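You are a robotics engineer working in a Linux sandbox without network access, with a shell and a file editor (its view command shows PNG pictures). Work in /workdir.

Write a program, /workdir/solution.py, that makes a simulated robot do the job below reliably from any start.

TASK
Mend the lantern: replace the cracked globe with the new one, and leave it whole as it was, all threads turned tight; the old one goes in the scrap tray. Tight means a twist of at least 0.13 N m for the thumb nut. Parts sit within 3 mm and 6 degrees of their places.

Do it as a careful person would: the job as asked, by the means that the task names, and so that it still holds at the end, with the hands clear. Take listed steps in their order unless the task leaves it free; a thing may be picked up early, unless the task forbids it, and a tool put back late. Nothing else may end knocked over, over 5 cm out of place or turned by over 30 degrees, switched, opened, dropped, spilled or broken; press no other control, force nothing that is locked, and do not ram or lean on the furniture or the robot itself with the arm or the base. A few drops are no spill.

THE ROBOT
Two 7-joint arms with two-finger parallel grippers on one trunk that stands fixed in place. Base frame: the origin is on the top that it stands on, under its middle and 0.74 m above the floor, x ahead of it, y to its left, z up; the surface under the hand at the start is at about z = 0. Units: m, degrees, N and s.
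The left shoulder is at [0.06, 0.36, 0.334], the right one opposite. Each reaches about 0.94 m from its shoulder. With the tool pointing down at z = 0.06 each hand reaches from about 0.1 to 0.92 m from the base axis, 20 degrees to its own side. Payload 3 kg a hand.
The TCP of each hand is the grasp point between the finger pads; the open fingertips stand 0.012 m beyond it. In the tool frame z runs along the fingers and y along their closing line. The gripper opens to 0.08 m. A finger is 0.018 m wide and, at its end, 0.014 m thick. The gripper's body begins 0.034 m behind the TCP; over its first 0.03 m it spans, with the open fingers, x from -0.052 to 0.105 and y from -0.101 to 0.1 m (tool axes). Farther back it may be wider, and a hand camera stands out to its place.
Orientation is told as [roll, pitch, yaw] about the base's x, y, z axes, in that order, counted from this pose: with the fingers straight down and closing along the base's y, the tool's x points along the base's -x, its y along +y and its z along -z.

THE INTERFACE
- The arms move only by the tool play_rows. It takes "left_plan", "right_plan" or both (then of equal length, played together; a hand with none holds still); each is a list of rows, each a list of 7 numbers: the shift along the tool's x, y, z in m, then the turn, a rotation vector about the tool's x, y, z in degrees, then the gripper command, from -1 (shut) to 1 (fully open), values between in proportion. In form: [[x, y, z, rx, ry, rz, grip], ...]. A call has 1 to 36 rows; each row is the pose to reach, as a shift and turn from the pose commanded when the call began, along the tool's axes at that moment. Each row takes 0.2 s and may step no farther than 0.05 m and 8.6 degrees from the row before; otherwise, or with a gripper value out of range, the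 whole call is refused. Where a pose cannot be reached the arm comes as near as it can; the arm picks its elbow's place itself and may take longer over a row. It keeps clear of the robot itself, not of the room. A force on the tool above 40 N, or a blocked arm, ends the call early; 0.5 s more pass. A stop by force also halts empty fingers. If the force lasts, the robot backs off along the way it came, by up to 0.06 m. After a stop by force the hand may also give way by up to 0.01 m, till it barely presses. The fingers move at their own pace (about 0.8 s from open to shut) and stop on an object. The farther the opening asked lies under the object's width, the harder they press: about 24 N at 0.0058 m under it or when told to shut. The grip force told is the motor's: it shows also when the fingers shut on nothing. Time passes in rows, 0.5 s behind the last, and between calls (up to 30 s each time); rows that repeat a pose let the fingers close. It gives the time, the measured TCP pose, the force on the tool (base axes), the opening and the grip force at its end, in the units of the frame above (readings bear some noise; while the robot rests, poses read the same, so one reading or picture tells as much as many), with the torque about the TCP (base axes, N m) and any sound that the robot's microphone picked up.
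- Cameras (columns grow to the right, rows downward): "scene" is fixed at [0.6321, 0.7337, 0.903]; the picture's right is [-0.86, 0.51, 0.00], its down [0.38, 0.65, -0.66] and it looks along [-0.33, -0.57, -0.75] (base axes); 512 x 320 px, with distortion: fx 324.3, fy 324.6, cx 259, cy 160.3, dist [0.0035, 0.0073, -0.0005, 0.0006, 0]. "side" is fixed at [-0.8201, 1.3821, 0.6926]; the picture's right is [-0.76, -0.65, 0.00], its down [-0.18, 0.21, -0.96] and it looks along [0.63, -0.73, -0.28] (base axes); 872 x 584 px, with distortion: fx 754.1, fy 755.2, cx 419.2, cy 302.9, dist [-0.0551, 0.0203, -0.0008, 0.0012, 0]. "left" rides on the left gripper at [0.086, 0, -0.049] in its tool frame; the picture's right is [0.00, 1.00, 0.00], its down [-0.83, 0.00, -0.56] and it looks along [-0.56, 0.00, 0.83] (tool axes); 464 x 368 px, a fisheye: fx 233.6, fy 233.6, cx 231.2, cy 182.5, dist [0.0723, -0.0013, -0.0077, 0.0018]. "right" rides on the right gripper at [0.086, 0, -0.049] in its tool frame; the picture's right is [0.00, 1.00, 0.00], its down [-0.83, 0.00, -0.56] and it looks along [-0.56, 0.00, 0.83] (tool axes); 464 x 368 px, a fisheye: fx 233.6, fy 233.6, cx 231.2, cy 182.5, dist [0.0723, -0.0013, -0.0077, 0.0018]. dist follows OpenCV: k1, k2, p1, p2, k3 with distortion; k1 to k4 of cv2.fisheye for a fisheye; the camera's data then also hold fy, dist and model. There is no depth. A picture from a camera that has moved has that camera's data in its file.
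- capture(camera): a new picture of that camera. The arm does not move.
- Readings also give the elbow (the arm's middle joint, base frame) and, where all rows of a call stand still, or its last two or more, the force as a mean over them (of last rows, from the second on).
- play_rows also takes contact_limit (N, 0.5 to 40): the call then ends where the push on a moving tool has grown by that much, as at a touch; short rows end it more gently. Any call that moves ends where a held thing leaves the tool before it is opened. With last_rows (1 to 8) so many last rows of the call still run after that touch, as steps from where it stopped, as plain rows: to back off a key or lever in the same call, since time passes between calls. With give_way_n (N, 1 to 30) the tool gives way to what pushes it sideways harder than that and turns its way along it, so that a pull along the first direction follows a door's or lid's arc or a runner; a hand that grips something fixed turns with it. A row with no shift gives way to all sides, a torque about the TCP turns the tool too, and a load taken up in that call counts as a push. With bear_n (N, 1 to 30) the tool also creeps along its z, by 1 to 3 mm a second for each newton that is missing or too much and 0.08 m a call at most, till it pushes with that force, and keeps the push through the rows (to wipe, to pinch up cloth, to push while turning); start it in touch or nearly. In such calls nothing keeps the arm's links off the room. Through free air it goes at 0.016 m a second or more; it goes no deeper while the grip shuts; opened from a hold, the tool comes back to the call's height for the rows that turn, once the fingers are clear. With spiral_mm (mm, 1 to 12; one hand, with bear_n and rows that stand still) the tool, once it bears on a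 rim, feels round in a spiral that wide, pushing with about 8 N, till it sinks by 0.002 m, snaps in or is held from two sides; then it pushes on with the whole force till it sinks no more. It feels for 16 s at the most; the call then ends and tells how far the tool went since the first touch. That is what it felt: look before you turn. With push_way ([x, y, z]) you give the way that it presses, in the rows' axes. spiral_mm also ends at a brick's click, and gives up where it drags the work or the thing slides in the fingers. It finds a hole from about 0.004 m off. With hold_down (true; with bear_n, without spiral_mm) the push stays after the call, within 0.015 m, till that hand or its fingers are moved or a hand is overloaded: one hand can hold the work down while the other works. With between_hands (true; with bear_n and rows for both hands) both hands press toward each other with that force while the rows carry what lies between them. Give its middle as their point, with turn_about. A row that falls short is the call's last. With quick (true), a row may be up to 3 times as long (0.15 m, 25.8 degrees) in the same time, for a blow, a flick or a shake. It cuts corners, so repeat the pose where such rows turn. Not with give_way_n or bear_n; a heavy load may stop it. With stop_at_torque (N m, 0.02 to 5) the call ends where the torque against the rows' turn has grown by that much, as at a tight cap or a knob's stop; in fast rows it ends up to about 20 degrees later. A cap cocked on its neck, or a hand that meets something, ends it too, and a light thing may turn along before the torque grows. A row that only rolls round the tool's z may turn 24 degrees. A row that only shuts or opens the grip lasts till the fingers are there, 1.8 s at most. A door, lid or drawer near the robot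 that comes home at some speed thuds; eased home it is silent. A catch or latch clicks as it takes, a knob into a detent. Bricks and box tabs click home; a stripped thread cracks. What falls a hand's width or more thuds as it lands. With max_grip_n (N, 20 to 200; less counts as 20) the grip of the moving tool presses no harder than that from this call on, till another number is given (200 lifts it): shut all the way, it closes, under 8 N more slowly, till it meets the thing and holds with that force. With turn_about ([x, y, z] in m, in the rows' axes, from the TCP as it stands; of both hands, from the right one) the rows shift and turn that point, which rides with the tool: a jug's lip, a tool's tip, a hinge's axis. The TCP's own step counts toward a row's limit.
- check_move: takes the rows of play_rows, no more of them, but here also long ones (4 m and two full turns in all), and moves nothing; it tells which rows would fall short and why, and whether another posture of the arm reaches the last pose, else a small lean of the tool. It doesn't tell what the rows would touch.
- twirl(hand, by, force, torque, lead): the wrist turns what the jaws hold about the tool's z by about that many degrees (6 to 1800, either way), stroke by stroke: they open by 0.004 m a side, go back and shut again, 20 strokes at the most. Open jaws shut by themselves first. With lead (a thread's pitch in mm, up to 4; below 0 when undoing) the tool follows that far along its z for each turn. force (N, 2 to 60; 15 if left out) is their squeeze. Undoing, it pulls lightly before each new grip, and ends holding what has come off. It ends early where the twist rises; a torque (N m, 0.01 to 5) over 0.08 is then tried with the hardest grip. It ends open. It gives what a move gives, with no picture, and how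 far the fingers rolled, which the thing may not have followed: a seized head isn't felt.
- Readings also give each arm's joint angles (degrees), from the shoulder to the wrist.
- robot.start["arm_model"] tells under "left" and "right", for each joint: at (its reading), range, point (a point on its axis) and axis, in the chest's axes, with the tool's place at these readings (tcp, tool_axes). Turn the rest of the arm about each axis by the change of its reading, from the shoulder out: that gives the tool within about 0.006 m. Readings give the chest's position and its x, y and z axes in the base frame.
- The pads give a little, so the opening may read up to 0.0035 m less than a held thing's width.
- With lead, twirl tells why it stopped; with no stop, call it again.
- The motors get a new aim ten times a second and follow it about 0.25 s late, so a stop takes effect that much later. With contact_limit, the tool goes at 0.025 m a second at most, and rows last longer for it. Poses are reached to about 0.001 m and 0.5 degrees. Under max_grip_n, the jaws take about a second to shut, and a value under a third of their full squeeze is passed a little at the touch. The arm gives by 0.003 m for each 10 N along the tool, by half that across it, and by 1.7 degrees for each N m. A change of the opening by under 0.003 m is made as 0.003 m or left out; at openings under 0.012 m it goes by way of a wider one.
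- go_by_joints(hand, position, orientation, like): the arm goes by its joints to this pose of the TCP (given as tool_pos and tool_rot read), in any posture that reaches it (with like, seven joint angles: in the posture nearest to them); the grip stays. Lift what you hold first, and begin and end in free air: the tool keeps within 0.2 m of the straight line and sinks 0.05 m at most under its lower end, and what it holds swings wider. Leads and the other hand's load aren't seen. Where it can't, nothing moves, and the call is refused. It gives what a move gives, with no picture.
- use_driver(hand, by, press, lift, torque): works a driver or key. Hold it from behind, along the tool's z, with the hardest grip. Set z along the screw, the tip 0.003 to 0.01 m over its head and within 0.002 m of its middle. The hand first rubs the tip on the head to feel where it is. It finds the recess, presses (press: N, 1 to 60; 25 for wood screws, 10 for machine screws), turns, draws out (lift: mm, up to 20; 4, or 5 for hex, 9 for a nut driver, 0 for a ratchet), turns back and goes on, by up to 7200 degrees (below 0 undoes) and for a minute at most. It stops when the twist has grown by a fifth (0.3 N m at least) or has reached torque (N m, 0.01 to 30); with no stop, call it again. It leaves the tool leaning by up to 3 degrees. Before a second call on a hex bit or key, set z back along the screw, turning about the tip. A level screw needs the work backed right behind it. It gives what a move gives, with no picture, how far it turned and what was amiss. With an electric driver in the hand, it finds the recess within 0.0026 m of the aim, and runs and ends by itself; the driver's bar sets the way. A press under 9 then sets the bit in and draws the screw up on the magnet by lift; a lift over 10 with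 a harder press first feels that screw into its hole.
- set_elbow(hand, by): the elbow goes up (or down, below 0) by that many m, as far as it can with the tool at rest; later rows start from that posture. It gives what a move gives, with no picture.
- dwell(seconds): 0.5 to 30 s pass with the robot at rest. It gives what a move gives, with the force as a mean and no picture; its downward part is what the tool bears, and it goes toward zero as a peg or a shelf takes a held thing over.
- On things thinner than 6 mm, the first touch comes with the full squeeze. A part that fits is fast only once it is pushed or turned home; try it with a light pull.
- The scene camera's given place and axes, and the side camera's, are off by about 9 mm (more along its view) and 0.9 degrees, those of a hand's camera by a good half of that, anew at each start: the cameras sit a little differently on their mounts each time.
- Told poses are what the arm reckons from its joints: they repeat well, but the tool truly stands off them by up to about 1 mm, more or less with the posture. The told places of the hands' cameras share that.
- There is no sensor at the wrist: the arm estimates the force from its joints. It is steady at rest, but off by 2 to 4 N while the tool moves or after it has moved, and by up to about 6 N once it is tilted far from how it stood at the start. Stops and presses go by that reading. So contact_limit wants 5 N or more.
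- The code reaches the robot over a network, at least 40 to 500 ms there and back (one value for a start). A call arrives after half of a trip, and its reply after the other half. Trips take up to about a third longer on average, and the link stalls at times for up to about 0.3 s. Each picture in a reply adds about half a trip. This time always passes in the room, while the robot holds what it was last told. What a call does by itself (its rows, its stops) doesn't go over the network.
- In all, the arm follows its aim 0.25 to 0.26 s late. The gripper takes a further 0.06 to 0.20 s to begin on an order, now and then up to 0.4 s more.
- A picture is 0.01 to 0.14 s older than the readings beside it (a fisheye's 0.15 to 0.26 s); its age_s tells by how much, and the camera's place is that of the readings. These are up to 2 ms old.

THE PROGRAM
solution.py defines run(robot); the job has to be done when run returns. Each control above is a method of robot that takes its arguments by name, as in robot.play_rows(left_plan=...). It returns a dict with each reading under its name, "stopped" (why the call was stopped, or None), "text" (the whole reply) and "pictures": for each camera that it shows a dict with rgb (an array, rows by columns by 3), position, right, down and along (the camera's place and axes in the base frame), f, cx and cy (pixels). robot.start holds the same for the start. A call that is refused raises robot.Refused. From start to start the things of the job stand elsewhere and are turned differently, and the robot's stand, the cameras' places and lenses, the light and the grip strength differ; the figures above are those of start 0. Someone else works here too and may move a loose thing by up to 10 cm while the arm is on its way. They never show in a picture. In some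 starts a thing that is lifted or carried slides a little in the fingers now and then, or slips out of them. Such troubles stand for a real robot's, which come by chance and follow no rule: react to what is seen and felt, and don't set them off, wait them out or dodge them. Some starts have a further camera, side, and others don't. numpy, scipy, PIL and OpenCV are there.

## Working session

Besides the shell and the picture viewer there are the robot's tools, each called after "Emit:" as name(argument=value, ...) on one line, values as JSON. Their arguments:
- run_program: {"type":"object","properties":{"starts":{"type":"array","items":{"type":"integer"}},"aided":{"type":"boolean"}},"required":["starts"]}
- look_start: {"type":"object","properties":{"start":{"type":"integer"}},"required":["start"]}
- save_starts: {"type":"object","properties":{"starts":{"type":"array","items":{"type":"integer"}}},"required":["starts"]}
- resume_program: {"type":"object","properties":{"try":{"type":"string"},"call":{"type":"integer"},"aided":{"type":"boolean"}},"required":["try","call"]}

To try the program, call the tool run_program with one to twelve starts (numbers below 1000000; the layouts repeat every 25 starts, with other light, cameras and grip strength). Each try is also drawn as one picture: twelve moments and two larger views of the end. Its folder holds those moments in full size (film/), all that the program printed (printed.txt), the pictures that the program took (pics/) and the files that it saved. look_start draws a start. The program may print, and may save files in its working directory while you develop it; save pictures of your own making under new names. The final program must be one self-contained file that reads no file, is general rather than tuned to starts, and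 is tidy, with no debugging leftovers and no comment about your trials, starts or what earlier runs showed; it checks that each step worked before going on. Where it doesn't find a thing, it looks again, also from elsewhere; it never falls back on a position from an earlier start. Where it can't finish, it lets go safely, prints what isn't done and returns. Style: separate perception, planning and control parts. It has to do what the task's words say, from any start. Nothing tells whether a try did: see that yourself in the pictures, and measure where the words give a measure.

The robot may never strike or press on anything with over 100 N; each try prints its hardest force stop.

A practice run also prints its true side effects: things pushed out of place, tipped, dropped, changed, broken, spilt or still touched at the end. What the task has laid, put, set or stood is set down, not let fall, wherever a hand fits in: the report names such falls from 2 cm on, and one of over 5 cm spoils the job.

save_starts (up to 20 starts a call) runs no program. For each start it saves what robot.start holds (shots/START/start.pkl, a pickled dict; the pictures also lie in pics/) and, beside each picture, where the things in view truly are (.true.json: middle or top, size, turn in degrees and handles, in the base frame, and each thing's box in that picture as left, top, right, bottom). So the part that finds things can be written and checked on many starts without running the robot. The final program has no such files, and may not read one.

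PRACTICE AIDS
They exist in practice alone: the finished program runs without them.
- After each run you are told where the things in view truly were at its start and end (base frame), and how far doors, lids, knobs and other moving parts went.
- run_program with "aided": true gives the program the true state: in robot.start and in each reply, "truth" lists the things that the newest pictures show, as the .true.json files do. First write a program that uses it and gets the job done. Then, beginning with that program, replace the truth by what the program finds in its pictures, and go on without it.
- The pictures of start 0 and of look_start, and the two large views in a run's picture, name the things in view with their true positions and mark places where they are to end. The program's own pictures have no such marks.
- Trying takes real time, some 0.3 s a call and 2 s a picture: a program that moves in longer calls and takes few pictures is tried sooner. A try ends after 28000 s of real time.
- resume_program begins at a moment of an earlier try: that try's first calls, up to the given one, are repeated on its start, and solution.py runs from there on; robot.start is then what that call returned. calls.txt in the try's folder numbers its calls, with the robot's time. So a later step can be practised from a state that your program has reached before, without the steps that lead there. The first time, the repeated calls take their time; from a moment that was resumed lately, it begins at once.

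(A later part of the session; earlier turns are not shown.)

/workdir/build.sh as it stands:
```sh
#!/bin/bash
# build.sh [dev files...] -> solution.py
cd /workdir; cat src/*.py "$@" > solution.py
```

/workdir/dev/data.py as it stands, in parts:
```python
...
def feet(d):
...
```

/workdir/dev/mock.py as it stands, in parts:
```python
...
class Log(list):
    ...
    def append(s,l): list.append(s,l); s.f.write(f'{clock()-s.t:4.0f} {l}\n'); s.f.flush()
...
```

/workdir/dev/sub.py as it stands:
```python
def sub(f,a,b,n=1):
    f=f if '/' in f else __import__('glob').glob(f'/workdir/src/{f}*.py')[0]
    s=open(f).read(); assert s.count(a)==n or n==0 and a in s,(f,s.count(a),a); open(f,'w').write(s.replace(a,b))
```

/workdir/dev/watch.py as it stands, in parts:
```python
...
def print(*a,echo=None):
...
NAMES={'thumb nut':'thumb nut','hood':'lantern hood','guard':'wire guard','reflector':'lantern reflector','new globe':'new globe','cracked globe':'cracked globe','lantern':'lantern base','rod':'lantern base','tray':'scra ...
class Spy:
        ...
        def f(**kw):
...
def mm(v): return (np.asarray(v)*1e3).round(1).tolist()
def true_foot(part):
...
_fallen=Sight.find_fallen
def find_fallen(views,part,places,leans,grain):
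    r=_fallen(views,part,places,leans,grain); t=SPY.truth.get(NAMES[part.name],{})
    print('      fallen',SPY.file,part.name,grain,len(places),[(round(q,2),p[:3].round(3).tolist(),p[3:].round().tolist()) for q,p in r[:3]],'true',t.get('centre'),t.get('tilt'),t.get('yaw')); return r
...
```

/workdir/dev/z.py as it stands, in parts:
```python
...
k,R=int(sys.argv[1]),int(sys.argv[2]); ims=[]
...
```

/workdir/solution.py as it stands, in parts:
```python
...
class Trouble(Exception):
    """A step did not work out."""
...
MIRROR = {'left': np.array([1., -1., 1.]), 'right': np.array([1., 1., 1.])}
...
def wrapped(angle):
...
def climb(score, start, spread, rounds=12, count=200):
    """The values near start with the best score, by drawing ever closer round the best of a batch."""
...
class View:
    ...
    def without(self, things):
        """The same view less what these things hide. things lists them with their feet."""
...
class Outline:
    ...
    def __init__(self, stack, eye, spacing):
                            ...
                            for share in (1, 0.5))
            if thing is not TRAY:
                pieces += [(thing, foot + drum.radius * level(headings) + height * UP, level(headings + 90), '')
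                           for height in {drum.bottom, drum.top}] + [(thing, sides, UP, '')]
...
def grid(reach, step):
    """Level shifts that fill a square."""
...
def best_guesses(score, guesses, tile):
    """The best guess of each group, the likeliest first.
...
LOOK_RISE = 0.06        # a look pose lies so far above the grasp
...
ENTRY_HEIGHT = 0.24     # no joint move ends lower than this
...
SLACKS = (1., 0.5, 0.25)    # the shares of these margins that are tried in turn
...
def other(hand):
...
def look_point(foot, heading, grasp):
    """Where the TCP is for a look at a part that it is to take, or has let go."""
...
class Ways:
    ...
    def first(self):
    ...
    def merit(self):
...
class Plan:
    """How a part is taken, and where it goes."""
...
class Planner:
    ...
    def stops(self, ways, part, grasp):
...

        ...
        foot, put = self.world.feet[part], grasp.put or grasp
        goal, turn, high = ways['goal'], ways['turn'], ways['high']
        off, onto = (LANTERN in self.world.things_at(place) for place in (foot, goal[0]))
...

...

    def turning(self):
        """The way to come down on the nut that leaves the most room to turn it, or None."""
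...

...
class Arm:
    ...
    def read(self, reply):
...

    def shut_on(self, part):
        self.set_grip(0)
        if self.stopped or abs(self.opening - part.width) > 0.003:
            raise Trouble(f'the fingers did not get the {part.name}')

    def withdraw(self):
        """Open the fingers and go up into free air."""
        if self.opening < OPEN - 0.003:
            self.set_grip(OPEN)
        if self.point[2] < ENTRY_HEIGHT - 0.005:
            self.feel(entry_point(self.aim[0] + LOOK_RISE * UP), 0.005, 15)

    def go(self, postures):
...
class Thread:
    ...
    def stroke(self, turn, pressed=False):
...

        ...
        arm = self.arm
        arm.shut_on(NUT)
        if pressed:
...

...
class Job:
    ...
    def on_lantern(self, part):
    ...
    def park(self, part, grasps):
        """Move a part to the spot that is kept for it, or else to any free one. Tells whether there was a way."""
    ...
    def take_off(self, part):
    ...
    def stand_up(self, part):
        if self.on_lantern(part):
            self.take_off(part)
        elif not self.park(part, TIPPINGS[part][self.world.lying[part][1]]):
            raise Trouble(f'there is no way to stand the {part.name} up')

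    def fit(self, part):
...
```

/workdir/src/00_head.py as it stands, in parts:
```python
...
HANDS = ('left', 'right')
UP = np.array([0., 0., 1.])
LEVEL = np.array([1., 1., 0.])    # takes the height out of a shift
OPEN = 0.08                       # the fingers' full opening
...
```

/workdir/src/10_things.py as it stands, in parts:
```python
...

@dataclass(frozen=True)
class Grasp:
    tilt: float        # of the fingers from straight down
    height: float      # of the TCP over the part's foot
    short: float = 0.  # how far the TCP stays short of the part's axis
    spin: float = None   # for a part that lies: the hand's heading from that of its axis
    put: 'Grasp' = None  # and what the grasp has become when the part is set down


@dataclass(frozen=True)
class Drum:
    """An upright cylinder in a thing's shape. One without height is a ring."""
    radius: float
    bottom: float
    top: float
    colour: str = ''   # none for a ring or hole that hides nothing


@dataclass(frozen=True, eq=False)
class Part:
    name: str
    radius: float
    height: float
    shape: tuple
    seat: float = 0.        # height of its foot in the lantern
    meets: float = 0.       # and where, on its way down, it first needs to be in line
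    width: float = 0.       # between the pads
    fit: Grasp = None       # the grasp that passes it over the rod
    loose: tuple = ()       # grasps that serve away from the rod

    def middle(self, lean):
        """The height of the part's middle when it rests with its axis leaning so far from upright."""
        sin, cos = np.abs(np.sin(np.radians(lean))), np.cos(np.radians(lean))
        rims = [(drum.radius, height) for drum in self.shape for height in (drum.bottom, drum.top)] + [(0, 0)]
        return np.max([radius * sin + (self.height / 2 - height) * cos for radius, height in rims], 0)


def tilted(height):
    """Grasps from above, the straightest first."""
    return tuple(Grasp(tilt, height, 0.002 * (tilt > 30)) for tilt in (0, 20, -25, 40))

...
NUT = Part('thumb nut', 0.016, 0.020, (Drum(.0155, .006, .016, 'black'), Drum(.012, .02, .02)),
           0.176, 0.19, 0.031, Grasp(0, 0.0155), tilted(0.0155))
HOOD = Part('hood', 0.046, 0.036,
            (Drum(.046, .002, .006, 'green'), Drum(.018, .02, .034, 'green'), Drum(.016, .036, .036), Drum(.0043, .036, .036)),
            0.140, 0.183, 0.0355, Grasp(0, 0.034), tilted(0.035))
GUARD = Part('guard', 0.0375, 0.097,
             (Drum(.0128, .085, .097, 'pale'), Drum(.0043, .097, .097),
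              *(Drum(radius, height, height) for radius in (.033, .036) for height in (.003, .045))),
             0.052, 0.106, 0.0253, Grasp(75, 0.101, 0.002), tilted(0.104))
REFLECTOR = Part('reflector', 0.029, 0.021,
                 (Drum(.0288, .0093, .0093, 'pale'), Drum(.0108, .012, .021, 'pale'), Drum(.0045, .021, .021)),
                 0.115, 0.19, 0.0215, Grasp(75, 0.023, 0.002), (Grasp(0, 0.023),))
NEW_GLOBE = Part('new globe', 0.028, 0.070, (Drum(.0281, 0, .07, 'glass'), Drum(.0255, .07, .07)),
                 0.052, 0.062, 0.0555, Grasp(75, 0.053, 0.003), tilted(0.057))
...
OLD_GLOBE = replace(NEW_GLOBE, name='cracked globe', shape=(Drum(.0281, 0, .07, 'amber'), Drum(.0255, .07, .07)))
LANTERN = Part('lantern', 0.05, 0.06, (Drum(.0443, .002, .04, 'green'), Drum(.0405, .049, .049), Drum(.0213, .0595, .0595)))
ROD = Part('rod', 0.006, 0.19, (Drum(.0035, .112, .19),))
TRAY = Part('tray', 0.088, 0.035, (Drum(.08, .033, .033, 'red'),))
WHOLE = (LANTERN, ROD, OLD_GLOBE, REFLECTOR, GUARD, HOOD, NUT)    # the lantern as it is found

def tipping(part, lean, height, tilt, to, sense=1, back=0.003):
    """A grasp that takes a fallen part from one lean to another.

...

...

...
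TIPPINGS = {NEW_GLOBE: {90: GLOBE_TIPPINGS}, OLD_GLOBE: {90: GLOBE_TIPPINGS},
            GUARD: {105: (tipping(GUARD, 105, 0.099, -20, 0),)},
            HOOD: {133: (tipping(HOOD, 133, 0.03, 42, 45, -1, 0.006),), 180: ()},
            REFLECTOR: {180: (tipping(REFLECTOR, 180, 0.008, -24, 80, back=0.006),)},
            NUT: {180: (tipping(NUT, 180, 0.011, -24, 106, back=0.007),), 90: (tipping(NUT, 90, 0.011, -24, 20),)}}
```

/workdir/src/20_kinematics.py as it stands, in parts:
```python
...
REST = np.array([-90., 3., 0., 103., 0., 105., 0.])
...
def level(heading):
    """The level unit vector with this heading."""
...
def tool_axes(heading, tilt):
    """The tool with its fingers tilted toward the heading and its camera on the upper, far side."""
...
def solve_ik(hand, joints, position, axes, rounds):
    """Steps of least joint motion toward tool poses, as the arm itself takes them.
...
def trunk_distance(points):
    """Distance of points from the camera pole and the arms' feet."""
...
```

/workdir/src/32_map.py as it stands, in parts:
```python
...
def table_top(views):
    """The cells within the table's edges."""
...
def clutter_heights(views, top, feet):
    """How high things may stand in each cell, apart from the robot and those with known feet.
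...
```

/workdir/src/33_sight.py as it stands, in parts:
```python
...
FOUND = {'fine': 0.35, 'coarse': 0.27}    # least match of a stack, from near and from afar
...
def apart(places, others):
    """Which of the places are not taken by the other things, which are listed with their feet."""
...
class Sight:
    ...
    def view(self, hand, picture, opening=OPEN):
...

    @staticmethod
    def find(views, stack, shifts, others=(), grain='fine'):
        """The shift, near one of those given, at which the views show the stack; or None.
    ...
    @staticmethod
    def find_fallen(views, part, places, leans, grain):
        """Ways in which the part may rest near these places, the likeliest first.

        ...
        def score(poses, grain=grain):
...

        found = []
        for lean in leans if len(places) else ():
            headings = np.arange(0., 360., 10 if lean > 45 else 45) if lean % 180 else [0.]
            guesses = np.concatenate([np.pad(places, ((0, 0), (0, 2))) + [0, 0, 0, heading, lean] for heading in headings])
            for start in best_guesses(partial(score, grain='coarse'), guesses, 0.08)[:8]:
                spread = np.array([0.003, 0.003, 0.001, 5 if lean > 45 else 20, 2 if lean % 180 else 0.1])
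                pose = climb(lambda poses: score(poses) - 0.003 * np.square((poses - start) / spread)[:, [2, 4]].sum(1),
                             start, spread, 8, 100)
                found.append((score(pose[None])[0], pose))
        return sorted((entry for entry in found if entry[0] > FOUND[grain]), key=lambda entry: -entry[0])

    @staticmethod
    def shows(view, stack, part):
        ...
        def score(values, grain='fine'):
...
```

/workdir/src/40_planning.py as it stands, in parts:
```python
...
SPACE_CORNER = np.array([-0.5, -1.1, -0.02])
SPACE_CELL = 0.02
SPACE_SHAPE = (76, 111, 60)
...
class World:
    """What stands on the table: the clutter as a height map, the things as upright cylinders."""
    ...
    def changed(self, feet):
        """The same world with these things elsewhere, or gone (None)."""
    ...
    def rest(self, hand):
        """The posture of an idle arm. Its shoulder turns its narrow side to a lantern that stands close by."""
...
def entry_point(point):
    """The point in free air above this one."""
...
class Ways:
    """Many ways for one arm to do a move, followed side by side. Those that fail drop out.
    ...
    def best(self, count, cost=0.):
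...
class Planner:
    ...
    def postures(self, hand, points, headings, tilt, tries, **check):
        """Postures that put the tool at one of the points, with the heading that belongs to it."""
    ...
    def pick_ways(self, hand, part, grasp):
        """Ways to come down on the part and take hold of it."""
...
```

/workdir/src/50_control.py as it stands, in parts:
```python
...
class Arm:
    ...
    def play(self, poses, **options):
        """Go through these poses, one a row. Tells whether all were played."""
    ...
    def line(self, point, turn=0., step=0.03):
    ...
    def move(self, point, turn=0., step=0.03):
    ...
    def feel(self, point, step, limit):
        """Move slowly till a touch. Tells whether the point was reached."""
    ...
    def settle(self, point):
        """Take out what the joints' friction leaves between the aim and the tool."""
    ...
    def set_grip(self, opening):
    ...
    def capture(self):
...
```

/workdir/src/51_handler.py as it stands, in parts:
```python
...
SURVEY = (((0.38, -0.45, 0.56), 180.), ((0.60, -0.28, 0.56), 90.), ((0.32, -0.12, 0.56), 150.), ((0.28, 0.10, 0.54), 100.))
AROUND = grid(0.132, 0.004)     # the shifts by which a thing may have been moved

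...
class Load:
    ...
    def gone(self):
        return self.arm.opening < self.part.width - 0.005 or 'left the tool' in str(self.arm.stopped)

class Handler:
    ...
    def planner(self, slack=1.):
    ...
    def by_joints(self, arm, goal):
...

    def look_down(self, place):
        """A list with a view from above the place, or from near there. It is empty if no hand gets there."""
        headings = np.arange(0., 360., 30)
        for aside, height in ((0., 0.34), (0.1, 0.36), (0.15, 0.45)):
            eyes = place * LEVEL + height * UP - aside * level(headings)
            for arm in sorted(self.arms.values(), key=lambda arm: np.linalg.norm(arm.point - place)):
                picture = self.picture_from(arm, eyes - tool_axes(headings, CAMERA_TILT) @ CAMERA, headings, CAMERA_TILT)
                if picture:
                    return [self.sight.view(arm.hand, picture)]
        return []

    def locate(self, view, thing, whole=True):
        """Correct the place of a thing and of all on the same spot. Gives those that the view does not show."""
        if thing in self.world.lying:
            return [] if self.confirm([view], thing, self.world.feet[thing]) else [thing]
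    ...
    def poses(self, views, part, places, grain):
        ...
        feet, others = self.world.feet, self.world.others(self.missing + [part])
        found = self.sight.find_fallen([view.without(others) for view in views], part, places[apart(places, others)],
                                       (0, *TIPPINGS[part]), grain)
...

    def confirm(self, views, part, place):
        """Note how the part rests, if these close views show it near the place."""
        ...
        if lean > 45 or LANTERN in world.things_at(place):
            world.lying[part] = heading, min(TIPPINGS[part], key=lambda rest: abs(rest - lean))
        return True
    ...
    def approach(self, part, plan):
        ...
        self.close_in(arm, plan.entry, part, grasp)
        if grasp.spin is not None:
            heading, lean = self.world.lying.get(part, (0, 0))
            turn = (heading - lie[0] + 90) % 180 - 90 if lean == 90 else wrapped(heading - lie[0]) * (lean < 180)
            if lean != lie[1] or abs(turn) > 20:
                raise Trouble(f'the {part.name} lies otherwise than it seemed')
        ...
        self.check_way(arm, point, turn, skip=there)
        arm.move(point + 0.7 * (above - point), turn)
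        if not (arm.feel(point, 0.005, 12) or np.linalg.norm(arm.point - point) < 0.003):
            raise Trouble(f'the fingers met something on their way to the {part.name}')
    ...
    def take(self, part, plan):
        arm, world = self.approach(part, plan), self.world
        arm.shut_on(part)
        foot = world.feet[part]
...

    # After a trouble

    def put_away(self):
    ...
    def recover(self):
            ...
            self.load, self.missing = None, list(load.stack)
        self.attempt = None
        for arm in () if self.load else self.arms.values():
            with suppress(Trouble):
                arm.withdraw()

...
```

View /workdir/pics/m.png

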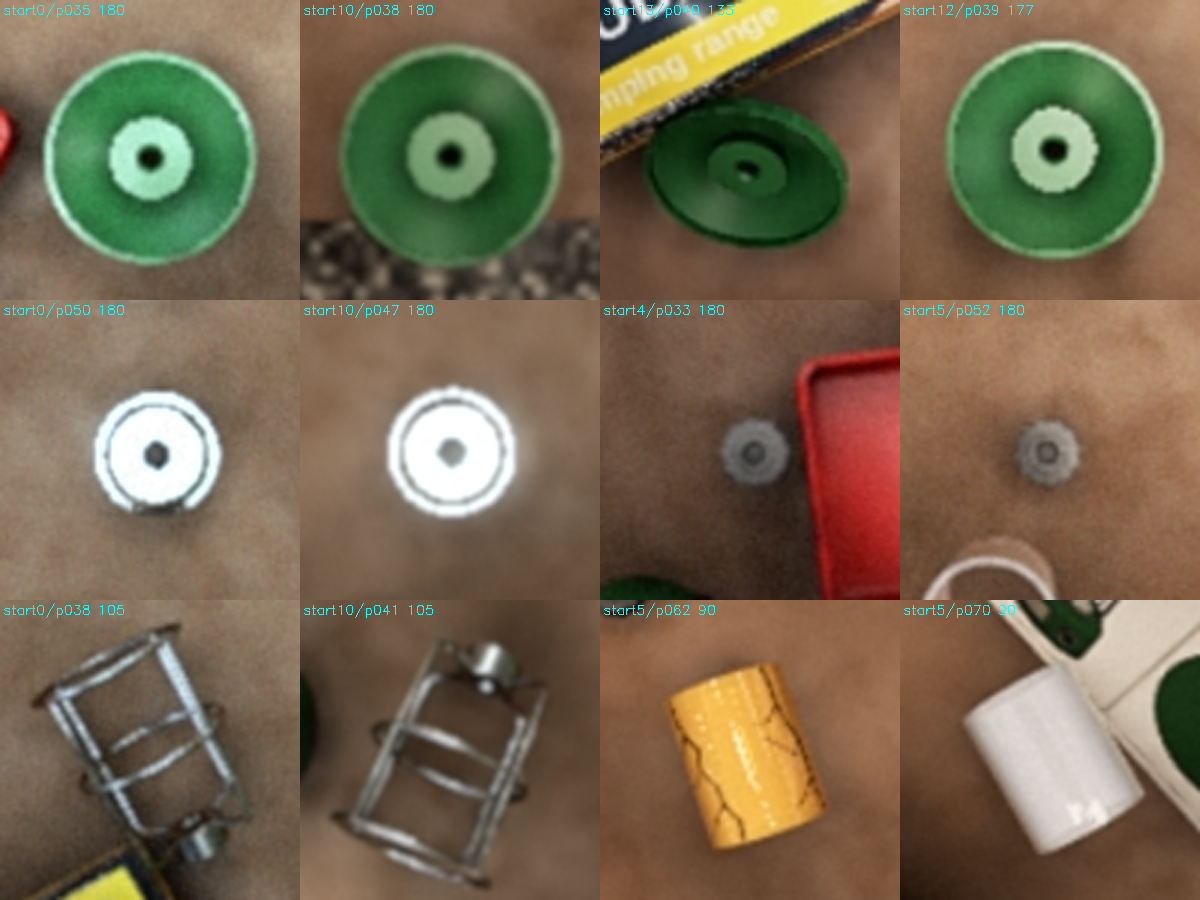

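```bash
cd /workdir/dev; sed -i 's/\[0\])$/[0]); c=np.clip(c,0,[463,367])/' z.py; python3 z.py 4 36 032_start18/p083:nut 032_start12/p032:nut 032_start18/p045:nut 033_start13/p032:nut 033_start5/p068:nut 033_start4/p034:nut 033_start13/p049:nut 033_start13/p037:nut 033_start0/p042:reflector 033_start5/p075:reflector 033_start4/p036:hood 033_start5/p054:hood
```

```text
(no output)
```

View /workdir/pics/m.png

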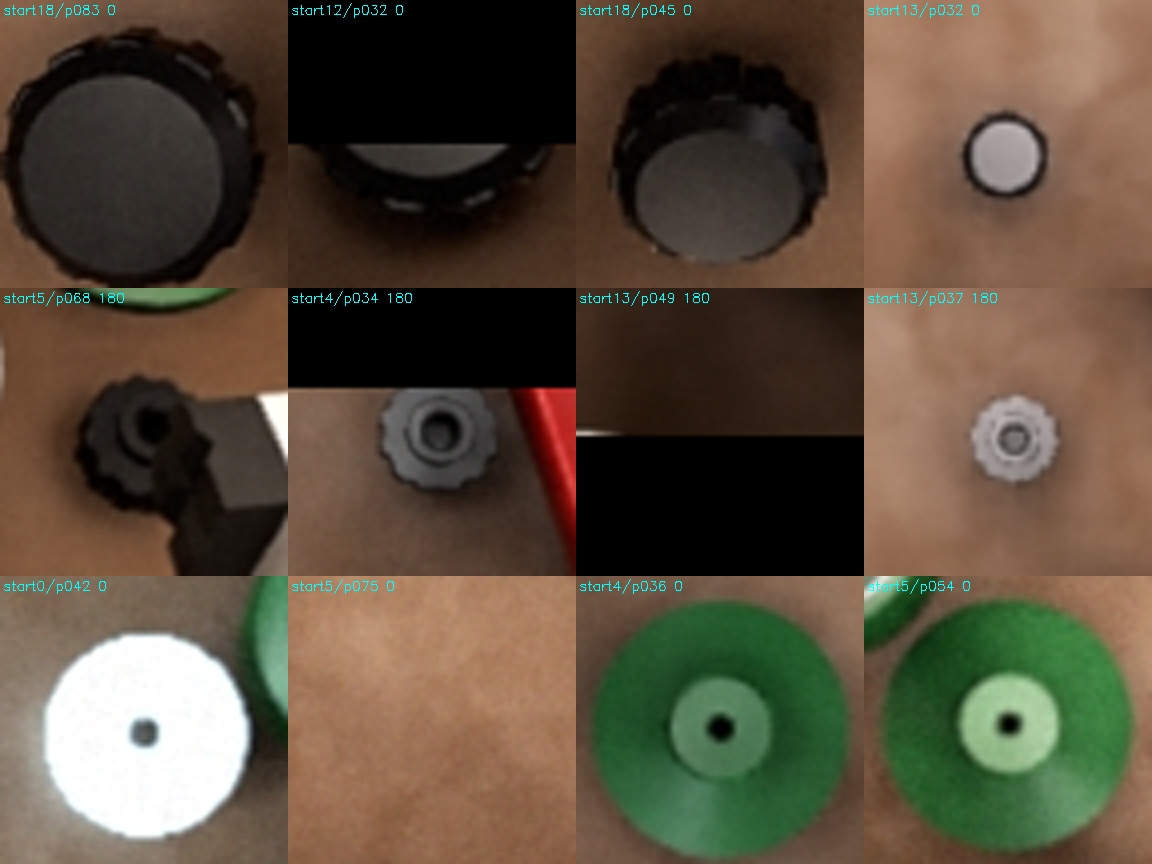

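```bash
cd /workdir; tail -1 runs/033_start{0,4,5,10,12,13}/calls.txt | grep -v "^$" | paste - - ; cat > dev/fall.py <<'E'
# harness: take up a resumed state, with the places from the truth
def from_truth(robot):
    global SPY
    SPY=Spy(robot); J=SPY.job=Job(SPY); H=J.handler
    H.world.field[:]=trunk_distance(np.moveaxis(np.indices(SPACE_SHAPE),0,-1)*SPACE_CELL+SPACE_CORNER)
    views=H.look_round(0.); top=table_top(views); feet={}; lying={}
    for p in (*WHOLE,TRAY,NEW_GLOBE):
        t=SPY.truth[NAMES[p.name]]; feet[p]=true_foot(p)
        if t.get('tilt',0)>8: feet[p]=feet[p]*LEVEL; lying[p]=(0,t['tilt'])
    H.world=World(clutter_heights(views,top,feet),top).changed(feet); H.world.lying=lying
    J.spots={}; J.thread.undone=OFF_THREAD; J.thread.tight=False
    print('  ',{p.name:(f.round(2).tolist(),lying.get(p,(0,0))[1]) for p,f in feet.items() if p.fit},echo=True)
    return J,H
def tr(part): t=SPY.truth[NAMES[part.name]]; return t['centre'],t['tilt']
E
cat > dev/e60.py <<'E'
def run(robot):
  J,H=from_truth(robot); W=H.world
  try:
    g=Grasp(0,.05); ways=max((H.planner().pick_ways(h,HOOD,g) for h in HANDS),key=len).best(1); arm=H.arms[ways.hand]
    H.travel(arm,ways['entry'][0])
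    def shot(t): arm.capture(); print('  ',t,SPY.file,'z',mm(arm.point[2]),'open',mm(arm.opening),'F',arm.force,'hood',tr(HOOD))
    for mode in ('inner','lip','boss'):
        arm.capture(); c=np.array(tr(HOOD)[0])*LEVEL
        if tr(HOOD)[1]<175: break
        if mode=='lip': c=c+.045*level(arm.heading+90)
        arm.set_grip({'inner':.05,'lip':.012,'boss':.039}[mode]); arm.move(c+.056*UP); arm.settle(c+.056*UP); shot(mode+' over')
        arm.feel(c+.025*UP,.0008,6); shot('touch'); arm.move(arm.point+.001*UP)
        arm.set_grip(OPEN if mode=='inner' else 0); arm.play([arm.aim]*3); shot('gripped'); z=arm.point[2]
        arm.play(arm.line(arm.aim[0]+.015*UP,step=.003)); shot('lifted')
        arm.feel(c+z*UP,.001,8); arm.set_grip({'inner':.05,'lip':.012,'boss':.039}[mode]); arm.move(c+.08*UP)
    arm.set_grip(OPEN); arm.move(entry_point(arm.point)); H.rest(arm)
    # empty hand-over
    M=np.array([.42,0,.42]); R,L=H.arms['right'],H.arms['left']
    q=H.planner().postures('right',[M],[90.],90,300); q=q.best(1,np.abs(q['joints']-REST).max(1)/100)['joints'][0]; print('  q',q.round())
    H.by_joints(R,q+np.eye(7)[6]*(90 if q[6]<-45 else -90)); R.set_grip(.031)
    w=Ways(W,'left',joints=q[None],point=M[None],heading=np.array([-90.]),tilt=np.array([90.])); q2=solve_ik('left',q[None],(M+[0,.1,0])[None],tool_axes(np.array([-90.]),np.array([90.])),8)[0][0]
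    H.by_joints(L,q2); L.capture()
    for d in (.05,.03,.02,.011,0): print('  meet',d,L.feel(M+[0,d,0],.005,12),L.stopped,mm(L.point-R.point))
    L.feel(M+[0,.011,0],.005,12); L.set_grip(.031); print('  shut',L.stopped,L.opening); L.capture(); R.set_grip(OPEN); print('  open',R.stopped,R.opening); R.move(R.aim[0]-[0,.08,0]); print('  back',R.stopped)
  except Exception: print('CRASH',traceback.format_exc()[-600:],echo=True)
E
./build.sh dev/watch.py dev/fall.py dev/e60.py
```

```text
tail: option used in invalid context -- 1
```

```bash
cd /workdir; for s in 0 2 3 4 5 6 9 10 11 12 13 14; do echo -n "$s: $(tail -n1 runs/033_start$s/calls.txt); "; done
```

```text
0: 295 516.7 s go_by_joints; 2: 359 653.8 s go_by_joints; 3: 326 532.4 s go_by_joints; 4: 332 599.6 s go_by_joints; 5: 474 801.5 s go_by_joints; 6: 368 597.7 s go_by_joints; 9: 244 409.4 s go_by_joints; 10: 301 531.8 s go_by_joints; 11: 265 531.1 s go_by_joints; 12: 360 702.3 s go_by_joints; 13: 334 639.3 s go_by_joints; 14: 333 661.1 s go_by_joints; 
```

Emit:
resume_program(try="runs/033_start0", call=295, aided=true)

```text
start 0: the program ran to its end; ended at 705 s after 113 calls; force stops 0; side effects: lamp globe old was dropped, not set down; picture: runs/036_start0/film.png
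truly, at the start (base frame, m): lantern base middle [0.187, -0.039, 0.095], turned -124.0 degrees; new globe middle [0.224, 0.122, 0.035], turned -163.0 degrees; lantern reflector middle [0.189, -0.037, 0.126], turned -124.0 degrees; wire guard middle [0.189, -0.037, 0.101], turned -124.0 degrees; lantern hood middle [0.189, -0.037, 0.158], turned -124.0 degrees; thumb nut middle [0.189, -0.037, 0.186], turned -124.0 degrees; cracked globe middle [0.189, -0.037, 0.087], turned -124.0 degrees; lamp scrap top [0.339, -0.261, 0.004], turned -59.0 degrees; spare globes box middle [0.6, -0.15, 0.045], turned -89.0 degrees; lamp cells box middle [0.6, -0.39, 0.035], turned -92.0 degrees
truly, at the end (base frame, m): lantern base middle [0.188, -0.038, 0.095], turned -120.0 degrees; new globe middle [0.224, 0.122, 0.035], turned -163.0 degrees; lantern reflector middle [0.319, 0.079, 0.011], turned 161.0 degrees; wire guard middle [0.53, -0.023, 0.035], turned -179.0 degrees; lantern hood middle [0.219, -0.212, 0.019], turned 116.0 degrees; thumb nut middle [0.142, 0.061, 0.01], turned 143.0 degrees; cracked globe middle [0.44, -0.015, 0.035], turned -114.0 degrees; lamp scrap top [0.341, -0.261, 0.004], turned -58.0 degrees; spare globes box middle [0.6, -0.15, 0.045], turned -89.0 degrees
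30    {'cracked globe': ([0.44, -0.02, 0.0], 0), 'reflector': ([0.32, 0.08, 0.0], 180), 'guard': ([0.53, -0.02, -0.0], 105), 'hood': ([0.21, -0.19, 0.0], 180), 'thumb nut': ([0.14, 0.06, 0.0], 0), 'new g
95   q [ 14. -18.  12. 147. 110.  73.  48.]
solution.py:1987: UserWarning: Gimbal lock detected. Setting third angle to zero since it is not possible to uniquely determine all angles.
  H.by_joints(L,q2); L.capture()
104   meet 0.05 True False [-0.8, 50.5, -0.2]
105   meet 0.03 True False [-0.5, 30.2, 0.0]
106   meet 0.02 True False [-0.2, 20.6, -0.3]
107   meet 0.011 True False [-0.5, 11.3, 0.0]
108   meet 0 True False [-0.3, -0.1, -0.3]
110   shut False 0.0307
112   open False 0.08
113   back False
```

```bash
cd /workdir; grep -v "\[truth\]" runs/036_start0/log.txt | cut -c1-170 | sed -n 2,26p; cd dev; python3 m2.py 4 0.62 "../runs/036_start0/p01[0-3]*" "../runs/036_start0/p01[5-8]*" "../runs/036_start0/p02[0-9]*"
```

```text
  41    579    inner over p010_l_x z 55.7 open 49.9 F [0.3 1.1 0.5] hood ([0.21, -0.194, 0.018], 180)
  42    579       [stop] play_rows stopped in row 22 (left hand): the force on the tool changed by as much as was asked; the commanded pose now l
  43    585    touch p011_l_x z 43.1 open 49.9 F [0.7 0.2 1.7] hood ([0.21, -0.194, 0.018], 180)
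  47    594    gripped p012_l_x z 44.9 open 58.2 F [0.2 0.4 1. ] hood ([0.21, -0.193, 0.018], 180)
  49    596    lifted p013_l_x z 58.6 open 58.2 F [ 0.2 -0.3 -3.1] hood ([0.21, -0.193, 0.032], 180)
  58    608    lip over p015_l_x z 55.9 open 12.2 F [ 0.9 -0.5 -1.4] hood ([0.21, -0.193, 0.018], 180)
  60    616       [stop] play_rows stopped in row 3 (left hand): the force on the tool changed by as much as was asked; the commanded pose now li
  61    618    touch p016_l_x z 29.3 open 12.2 F [ 0.  -1.   0.1] hood ([0.21, -0.191, 0.025], 149)
  65    622    gripped p017_l_x z 30.1 open 0.0 F [ 0.3 -1.2 -1.6] hood ([0.211, -0.191, 0.025], 148)
  67    624    lifted p018_l_x z 45.4 open 0.0 F [ 1.7 -1.2 -3. ] hood ([0.214, -0.201, 0.02], 173)
  76    636    boss over p020_l_x z 56.1 open 39.0 F [-0.2 -0.6 -0.1] hood ([0.218, -0.211, 0.019], 175)
  77    636       [stop] play_rows stopped in row 21 (left hand): the force on the tool changed by as much as was asked; the commanded pose now l
  78    642    touch p021_l_x z 43.2 open 39.0 F [0.1 0.  1.7] hood ([0.218, -0.212, 0.02], 174)
  82    646    gripped p022_l_x z 43.6 open 0.0 F [ 0.6 -0.5 -0.2] hood ([0.219, -0.211, 0.019], 175)
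  84    649    lifted p023_l_x z 58.8 open 0.0 F [ 0.4  0.7 -2. ] hood ([0.219, -0.211, 0.019], 175)
  95    673   q [ 14. -18.  12. 147. 110.  73.  48.]
 104    691   meet 0.05 True False [-0.8, 50.5, -0.2]
 105    693   meet 0.03 True False [-0.5, 30.2, 0.0]
 106    694   meet 0.02 True False [-0.2, 20.6, -0.3]
 107    695   meet 0.011 True False [-0.5, 11.3, 0.0]
 108    696   meet 0 True False [-0.3, -0.1, -0.3]
 110    700   shut False 0.0307
 112    702   open False 0.08
 113    705   back False
```

View /workdir/pics/m.png

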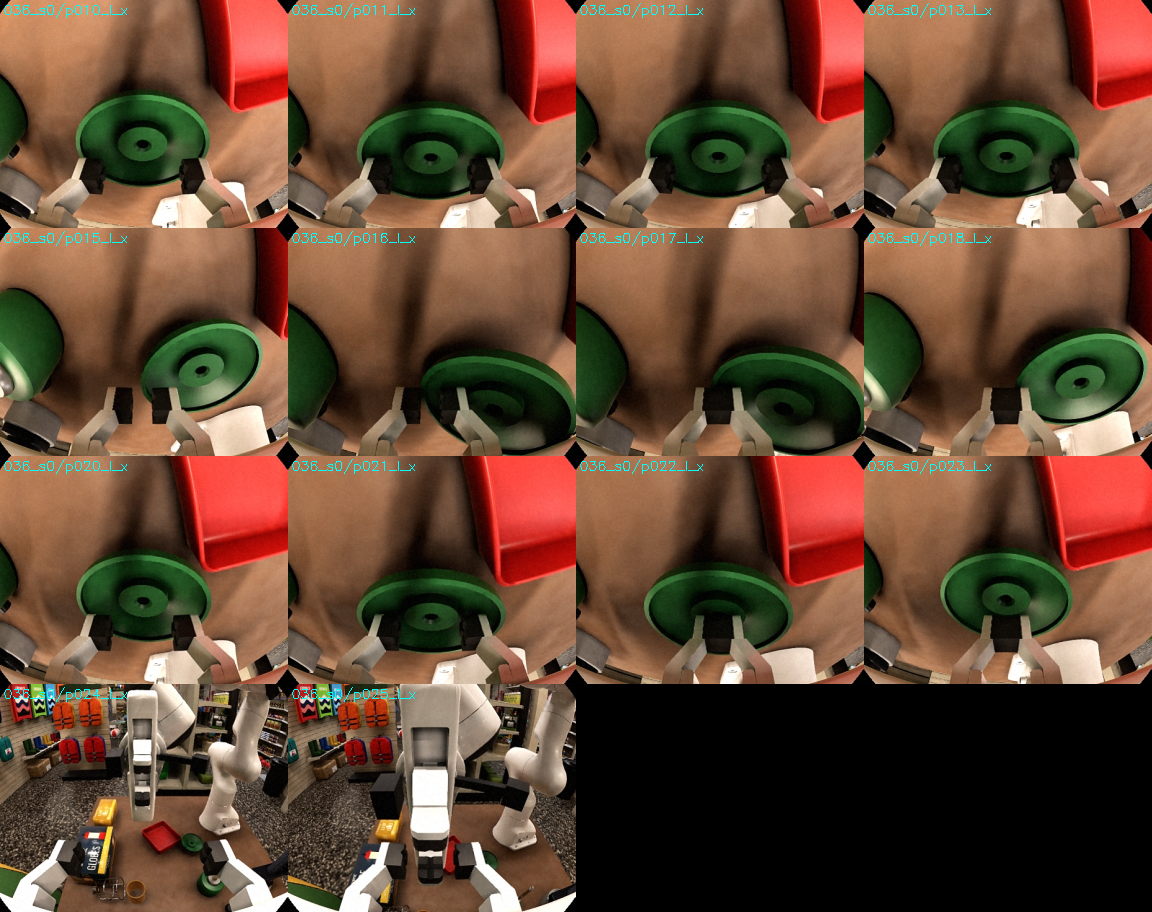

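```bash
cd /workdir; cp -r src old/src_ctx5; cd dev; python3 - <<'E'
from sub import sub
import re
sub('10',"""    put: 'Grasp' = None  # and what the grasp has become when the part is set down
""","""    put: 'Grasp' = None  # and what the grasp has become when the part is set down
    width: float = None  # between the pads, where that is not the part's usual one
    ajar: float = OPEN   # the opening before the grasp; if under the width, the fingers hold by pressing outward
""")
sub('10',"""    colour: str = ''   # none for a ring or hole that hides nothing
""","""    colour: str = ''   # none for a ring or hole that hides nothing
    edged: bool = True
""")
sub('10',"Drum(.08, .033, .033, 'red')","Drum(.08, .033, .033, 'red', False)")
s=open('/workdir/src/10_things.py').read(); s=s[:s.index('def tipping(')]
s+='''@dataclass(frozen=True)
class Fall:
    """How a part lies when it has fallen over."""
    lean: float     # of its axis from upright
    looks: Part
    rights: tuple   # grasps that stand it up, or from which the other hand can take it by its top
    shifts: tuple   # grasps that only move it to where there is more room


def on_its_side(part, lean, pinches, spins):
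    """The fall of a part that one hand can stand up. A pinch is a height along its axis and a tilt of the fingers."""
    def grasp(height, tool, angle):
        up, (a, t) = height - part.height / 2, np.radians([angle, tool])
        return Grasp(tool, part.middle(angle) + up * np.cos(a) + 0.003 * np.cos(t), 0.003 * np.sin(t) - up * np.sin(a))

    def grasps(pinches, to):
        return tuple(replace(grasp(height, tilt, lean), spin=spin, put=grasp(height, tilt + lean - to, to))
                     for height, tilt in pinches for spin in spins)

    return Fall(lean, part, grasps(pinches, 0), grasps([(pinches[0][0], tilt) for tilt in (0, 20)], lean))


def on_its_top(part, shape, grasps, **jaws):
    """The fall of a part that lands upside down, where it shows this shape."""
    grasps = tuple(replace(grasp, put=replace(grasp, **jaws), **jaws) for grasp in grasps)
    return Fall(180, replace(part, shape=shape), grasps[:1], grasps)


GLOBE_PINCHES = ((0.052, -15), (0.058, -5), (0.058, -23))
FALLS = {NEW_GLOBE: on_its_side(NEW_GLOBE, 90, GLOBE_PINCHES, (0, 180)),
         OLD_GLOBE: on_its_side(OLD_GLOBE, 90, GLOBE_PINCHES, (0, 180)),
         GUARD: on_its_side(GUARD, 105, ((0.099, -20),), (0,)),
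         HOOD: on_its_top(HOOD, (Drum(.046, .001, .001), Drum(.018, .009, .009), Drum(.0043, .009, .009),
                                 Drum(.04, .0091, .036, 'green', False)), (Grasp(0, 0.0445),), width=0.058, ajar=0.047),
         REFLECTOR: on_its_top(REFLECTOR, (Drum(.024, 0, 0, 'pale'), Drum(.0045, 0, 0), Drum(.0288, .0093, .0093, 'pale'),
                                           Drum(.0108, .021, .021)), tilted(0.0255), width=0.048),
         NUT: on_its_top(NUT, (Drum(.005, 0, 0), Drum(.009, 0, .006, 'black'), *NUT.shape), NUT.loose)}


'''
open('/workdir/src/10_things.py','w').write(s)
sub('31',"            if thing is not TRAY:\n                pieces","            if drum.edged:\n                pieces")

sub('33','''    def find_fallen(views, part, places, leans, grain):''','''    def find_fallen(views, part, places, lean, grain):''')
s=open('/workdir/src/33_sight.py').read(); a=s.index("        found = []\n        for lean in leans"); b=s.index("    @staticmethod\n    def shows")
s=s[:a]+'''        headings = np.arange(0., 360., 10 if lean > 45 else 45) if lean % 180 else [0.]
        guesses = np.concatenate([np.pad(places, ((0, 0), (0, 2))) + [0, 0, 0, heading, lean] for heading in headings])
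        spread, found = np.array([0.003, 0.003, 0.001, 5 if lean > 45 else 20, 2 if lean % 180 else 0.1]), []
        for start in best_guesses(partial(score, grain='coarse'), guesses, 0.08)[:8]:
            pose = climb(lambda poses: score(poses) - 0.003 * np.square((poses - start) / spread)[:, [2, 4]].sum(1),
                         start, spread, 8, 100)
            found.append((score(pose[None])[0], pose))
        return [entry for entry in found if entry[0] > FOUND[grain]]

'''+s[b:]
s=s.replace('"""Ways in which the part may rest near these places, the likeliest first.','"""Ways in which the part may rest near these places, with about this lean.')
open('/workdir/src/33_sight.py','w').write(s)

sub('40',"        goal, turn, high = ways['goal'], ways['turn'], ways['high']","        goal, turn, high = ways['goal'], ways['turn'], ways['high'] | bool(grasp.put)")
sub('40','''    def turning(self):''','''    def lifting(self, part, grasp):
        """The best way to take the part and lift it straight up, or None."""
        plans = []
        for hand in HANDS:
            ways = self.pick_ways(hand, part, grasp).best(1)
            if len(ways):
                plans.append(Plan(hand, grasp, ways['entry'][0], ways['first'][0], ways.merit()[0]))
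        return max(plans, key=lambda plan: plan.merit, default=None)

    def turning(self):''')
sub('50','''    def shut_on(self, part):
        self.set_grip(0)
        if self.stopped or abs(self.opening - part.width) > 0.003:''','''    def shut_on(self, part, grasp):
        width = grasp.width or part.width
        self.set_grip(OPEN * (grasp.ajar < width))
        if self.stopped or abs(self.opening - width) > 0.003:''')
sub('50','''    def withdraw(self):
        """Open the fingers and go up into free air."""
        if self.opening < OPEN - 0.003:
            self.set_grip(OPEN)
        if self.point[2] < ENTRY_HEIGHT - 0.005:
            self.feel(entry_point(self.aim[0] + LOOK_RISE * UP), 0.005, 15)
''','''    def open_to(self, opening):
        if abs(self.opening - opening) > 0.003:
            self.set_grip(opening)

    def withdraw(self, opening):
        """Let go with this opening, and go up into free air."""
        self.open_to(opening)
        if self.point[2] < ENTRY_HEIGHT - 0.005:
            self.feel(entry_point(self.aim[0] + LOOK_RISE * UP), 0.005, 15)
        self.open_to(OPEN)
''')
sub('52',"arm.shut_on(NUT)","arm.shut_on(NUT, NUT.fit)")
sub('51',"""        return self.arm.opening < self.part.width - 0.005 or 'left the tool' in str(self.arm.stopped)""",
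"""        return abs(self.arm.opening - (self.grasp.width or self.part.width)) > 0.005 or 'left the tool' in str(self.arm.stopped)""")
s=open('/workdir/src/51_handler.py').read(); a=s.index("    def look_down("); b=s.index("    def locate(")
s=s[:a]+'''    def look_down(self, place):
        """Views of a place from above, from two sides. There are fewer where no hand gets there."""
        views, headings = [], np.arange(0., 360., 30)
        for aside, height in ((0., 0.26), (0.1, 0.3), (0.15, 0.4)):
            for arm in sorted(self.arms.values(), key=lambda arm: np.linalg.norm(arm.point - place)):
                while len(views) < 2:
                    picture = self.picture_from(arm, place * LEVEL + height * UP + aside * level(headings), headings, 0.)
                    if picture is None:
                        break
                    views.append(self.sight.view(arm.hand, picture))
                    headings = headings[np.abs(wrapped(headings - arm.heading)) > 80]
        return views

'''+s[b:]
a=s.index("        found = self.sight.find_fallen([view.without"); b=s.index("    def confirm(")
s=s[:a]+'''        bare, free, fall, found = [view.without(others) for view in views], places[apart(places, others)], FALLS[part], []
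        for looks, lean in ((part, 0), (fall.looks, fall.lean)):
            found += self.sight.find_fallen(bare, looks, free, lean, grain)
        base = {REFLECTOR: OLD_GLOBE, HOOD: None, NUT: None}.get(part, LANTERN)
        if base and base not in self.world.lying and np.linalg.norm(places - feet[base] * LEVEL, axis=1).min(initial=1) < 0.03:
            seat = feet[base] + (part.seat - base.seat) * UP
            places = np.concatenate([seat + grid(0.021, 0.003) + rise * UP for rise in (0, 0.008)])
            for lean in (0, 10):
                found += self.sight.find_fallen(views, part, places, lean, grain)
        return [pose for _, pose in sorted(found, key=lambda entry: -entry[0])]

'''+s[b:]
open('/workdir/src/51_handler.py','w').write(s)
sub('51',"heading, min(TIPPINGS[part], key=lambda rest: abs(rest - lean))","heading, FALLS[part].lean")
sub('51',"""        if grasp.spin is not None:
            heading, lean = self.world.lying.get(part, (0, 0))
            turn = (heading - lie[0] + 90) % 180 - 90 if lean == 90 else wrapped(heading - lie[0]) * (lean < 180)
""","""        if grasp.put:
            heading, lean = self.world.lying.get(part, (0, 0))
            turn = (heading - lie[0] + 90) % 180 - 90 if lean == 90 else wrapped(heading - lie[0]) * (lean < 180)
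""")
sub('51',"""        arm.move(point + 0.7 * (above - point), turn)
""","""        arm.open_to(grasp.ajar)
        arm.move(point + 0.7 * (above - point), turn)
""")
sub('51',"arm.shut_on(part)","arm.shut_on(part, plan.grasp)")
sub('51',"""        arm.set_grip(OPEN)
        self.glide(arm, look_point(self.world.feet[part], arm.heading, grasp), skip=there)
""","""        arm.set_grip(grasp.ajar)
        self.glide(arm, look_point(self.world.feet[part], arm.heading, grasp), skip=there)
        arm.open_to(OPEN)
""")
sub('51',"""    # After a trouble
""",'''    def pass_on(self):
        """Hold the load out sideways, and let the other hand take it by the far end, with the fingers crossed."""
        load, planner = self.load, self.planner()
        giver, taker, top = load.arm, self.arms[other(load.arm.hand)], load.part.loose[0]
        heading = 90 * MIRROR[giver.hand][1]
        along = tool_axes(heading, 92.)[:, 2]
        meet = MEETING + (load.grasp.height + top.height - load.part.height) * along
        offer, ready = (planner.postures(arm.hand, [point], [towards], tilt, 300)
                        for arm, point, towards, tilt in ((giver, MEETING, heading, 92), (taker, meet + 0.09 * along, -heading, 88)))
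        offer, ready = (ways.best(1, np.abs(ways['joints'] - REST).max(1) / 100)['joints'][0] for ways in (offer, ready))
        self.travel(giver, offer + np.eye(7)[6] * (90 if offer[6] < -45 else -90))
        self.check_load()
        self.by_joints(taker, ready)
        meet += giver.point - MEETING
        taker.move(meet + 0.04 * along)
        taker.feel(meet, 0.005, 12)
        taker.shut_on(load.part, top)
        self.load = replace(load, arm=taker, grasp=top)
        giver.set_grip(load.grasp.ajar)
        giver.move(giver.aim[0] - 0.09 * along, step=0.01)
        giver.open_to(OPEN)
        self.rest(giver)
        self.check_load()

    def turn_over(self, part, grasp):
        """Lift a part that lies upside down, and bring it into the other hand the right way up. Tells whether there was a way."""
        plan = next(filter(None, (self.planner(slack).lifting(part, grasp) for slack in SLACKS)), None)
        if plan is None:
            return False
        self.take(part, plan)
        arm = self.load.arm
        arm.move(entry_point(arm.aim[0]))
        try:
            self.pass_on()
        except Trouble:
            if self.load.arm is arm and not self.load.gone():
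                self.arms[other(arm.hand)].open_to(OPEN)
                self.travel(arm, plan.entry)
            raise
        return True

    # After a trouble
''')
sub('51',"""        self.attempt = None
        for arm in () if self.load else self.arms.values():
            with suppress(Trouble):
                arm.withdraw()""","""        opening, self.attempt = self.attempt[1].grasp.ajar if self.attempt else OPEN, None
        for arm in () if self.load else self.arms.values():
            with suppress(Trouble):
                arm.withdraw(opening)""")
sub('51',"AROUND = grid(","MEETING = np.array([0.42, 0., 0.42])    # where one hand passes a part to the other\nAROUND = grid(")
sub('60',"""        if self.on_lantern(part):
            self.take_off(part)
        elif not self.park(part, TIPPINGS[part][self.world.lying[part][1]]):
            raise Trouble(f'there is no way to stand the {part.name} up')
""","""        fall = FALLS[part]
        if self.on_lantern(part):
            self.take_off(part)
        elif not ((self.handler.turn_over(part, *fall.rights) if fall.lean == 180 else self.park(part, fall.rights))
                  or self.park(part, fall.shifts)):
            raise Trouble(f'there is no way to stand the {part.name} up')
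""")
sub('/workdir/dev/watch.py',"def find_fallen(views,part,places,leans,grain):\n    r=_fallen(views,part,places,leans,grain)","def find_fallen(views,part,places,leans,grain):\n    r=sorted(_fallen(views,part,places,leans,grain),key=lambda e:-e[0])")
E
cat > e61.py <<'E'
def run(robot):
  J,H=from_truth(robot); W=H.world
  try:
    for p in list(W.feet):
        if p.fit and (not J.on_lantern(p) or p in W.lying):
            n=len(H.look_down(W.feet[p]+[.008,-.006,0])); print('    CLOSE',p.name,n,SPY.file,tr(p))
    H.finish()
  except Exception: print('CRASH',traceback.format_exc()[-600:],echo=True)
E
cd ..; sed -i "s/    print('  ',{p.name/    print('   ',{p.name/; s/if p.fit},echo=True)/if p.fit})/" dev/fall.py; ./build.sh dev/watch.py dev/fall.py dev/e61.py; python3 -c "
exec(open('solution.py').read())
for p,f in FALLS.items(): print(p.name,[(g.tilt,round(g.height,4),round(g.short,4),g.put.tilt,round(g.put.height,4),round(g.put.short,4)) for g in f.rights[:1]+f.shifts[:1]],file=None) if 0 else builtins.print(p.name,np.array([(g.tilt,g.height*1e3,g.short*1e3,g.put.tilt,g.put.height*1e3,g.put.short*1e3) for g in f.rights[:1]+f.shifts[:1]]).round(1).tolist())"
```

```text
new globe [[-15.0, 31.0, -17.8, 75.0, 52.8, 2.9], [0.0, 31.1, -17.0, 0.0, 31.1, -17.0]]
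cracked globe [[-15.0, 31.0, -17.8, 75.0, 52.8, 2.9], [0.0, 31.1, -17.0, 0.0, 31.1, -17.0]]
guard [[-20.0, 23.6, -49.8, 85.0, 99.3, 3.0], [0.0, 23.8, -48.8, 0.0, 23.8, -48.8]]
hood [[0.0, 44.5, 0.0, 0.0, 44.5, 0.0], [0.0, 44.5, 0.0, 0.0, 44.5, 0.0]]
reflector [[0.0, 25.5, 0.0, 0.0, 25.5, 0.0], [0.0, 25.5, 0.0, 0.0, 25.5, 0.0]]
thumb nut [[0.0, 15.5, 0.0, 0.0, 15.5, 0.0], [0.0, 15.5, 0.0, 0.0, 15.5, 0.0]]
```

Emit:
resume_program(try="runs/033_start0", call=295, aided=true)

```text
start 0: the program crashed; ended at 563 s after 30 calls; force stops 0; side effects: lamp globe old was dropped, not set down; picture: runs/037_start0/film.png
truly, at the start (base frame, m): lantern base middle [0.187, -0.039, 0.095], turned -124.0 degrees; new globe middle [0.224, 0.122, 0.035], turned -163.0 degrees; lantern reflector middle [0.189, -0.037, 0.126], turned -124.0 degrees; wire guard middle [0.189, -0.037, 0.101], turned -124.0 degrees; lantern hood middle [0.189, -0.037, 0.158], turned -124.0 degrees; thumb nut middle [0.189, -0.037, 0.186], turned -124.0 degrees; cracked globe middle [0.189, -0.037, 0.087], turned -124.0 degrees; lamp scrap top [0.339, -0.261, 0.004], turned -59.0 degrees; spare globes box middle [0.6, -0.15, 0.045], turned -89.0 degrees; lamp cells box middle [0.6, -0.39, 0.035], turned -92.0 degrees
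truly, at the end (base frame, m): lantern base middle [0.188, -0.038, 0.095], turned -120.0 degrees; new globe middle [0.224, 0.122, 0.035], turned -163.0 degrees; lantern reflector middle [0.319, 0.079, 0.011], turned 161.0 degrees; wire guard middle [0.53, -0.023, 0.035], turned -179.0 degrees; lantern hood middle [0.21, -0.194, 0.018], turned 107.0 degrees; thumb nut middle [0.142, 0.061, 0.01], turned 143.0 degrees; cracked globe middle [0.44, -0.015, 0.035], turned -114.0 degrees; lamp scrap top [0.339, -0.261, 0.004], turned -59.0 degrees
Traceback (most recent call last):
  File "solution.py", line 2047, in run
    J,H=from_truth(robot); W=H.world
        ~~~~~~~~~~^^^^^^^
  File "solution.py", line 2039, in from_truth
    t=SPY.truth[NAMES[p.name]]; feet[p]=true_foot(p)
      ~~~~~~~~~^^^^^^^^^^^^^^^
KeyError: 'scrap tray'
```

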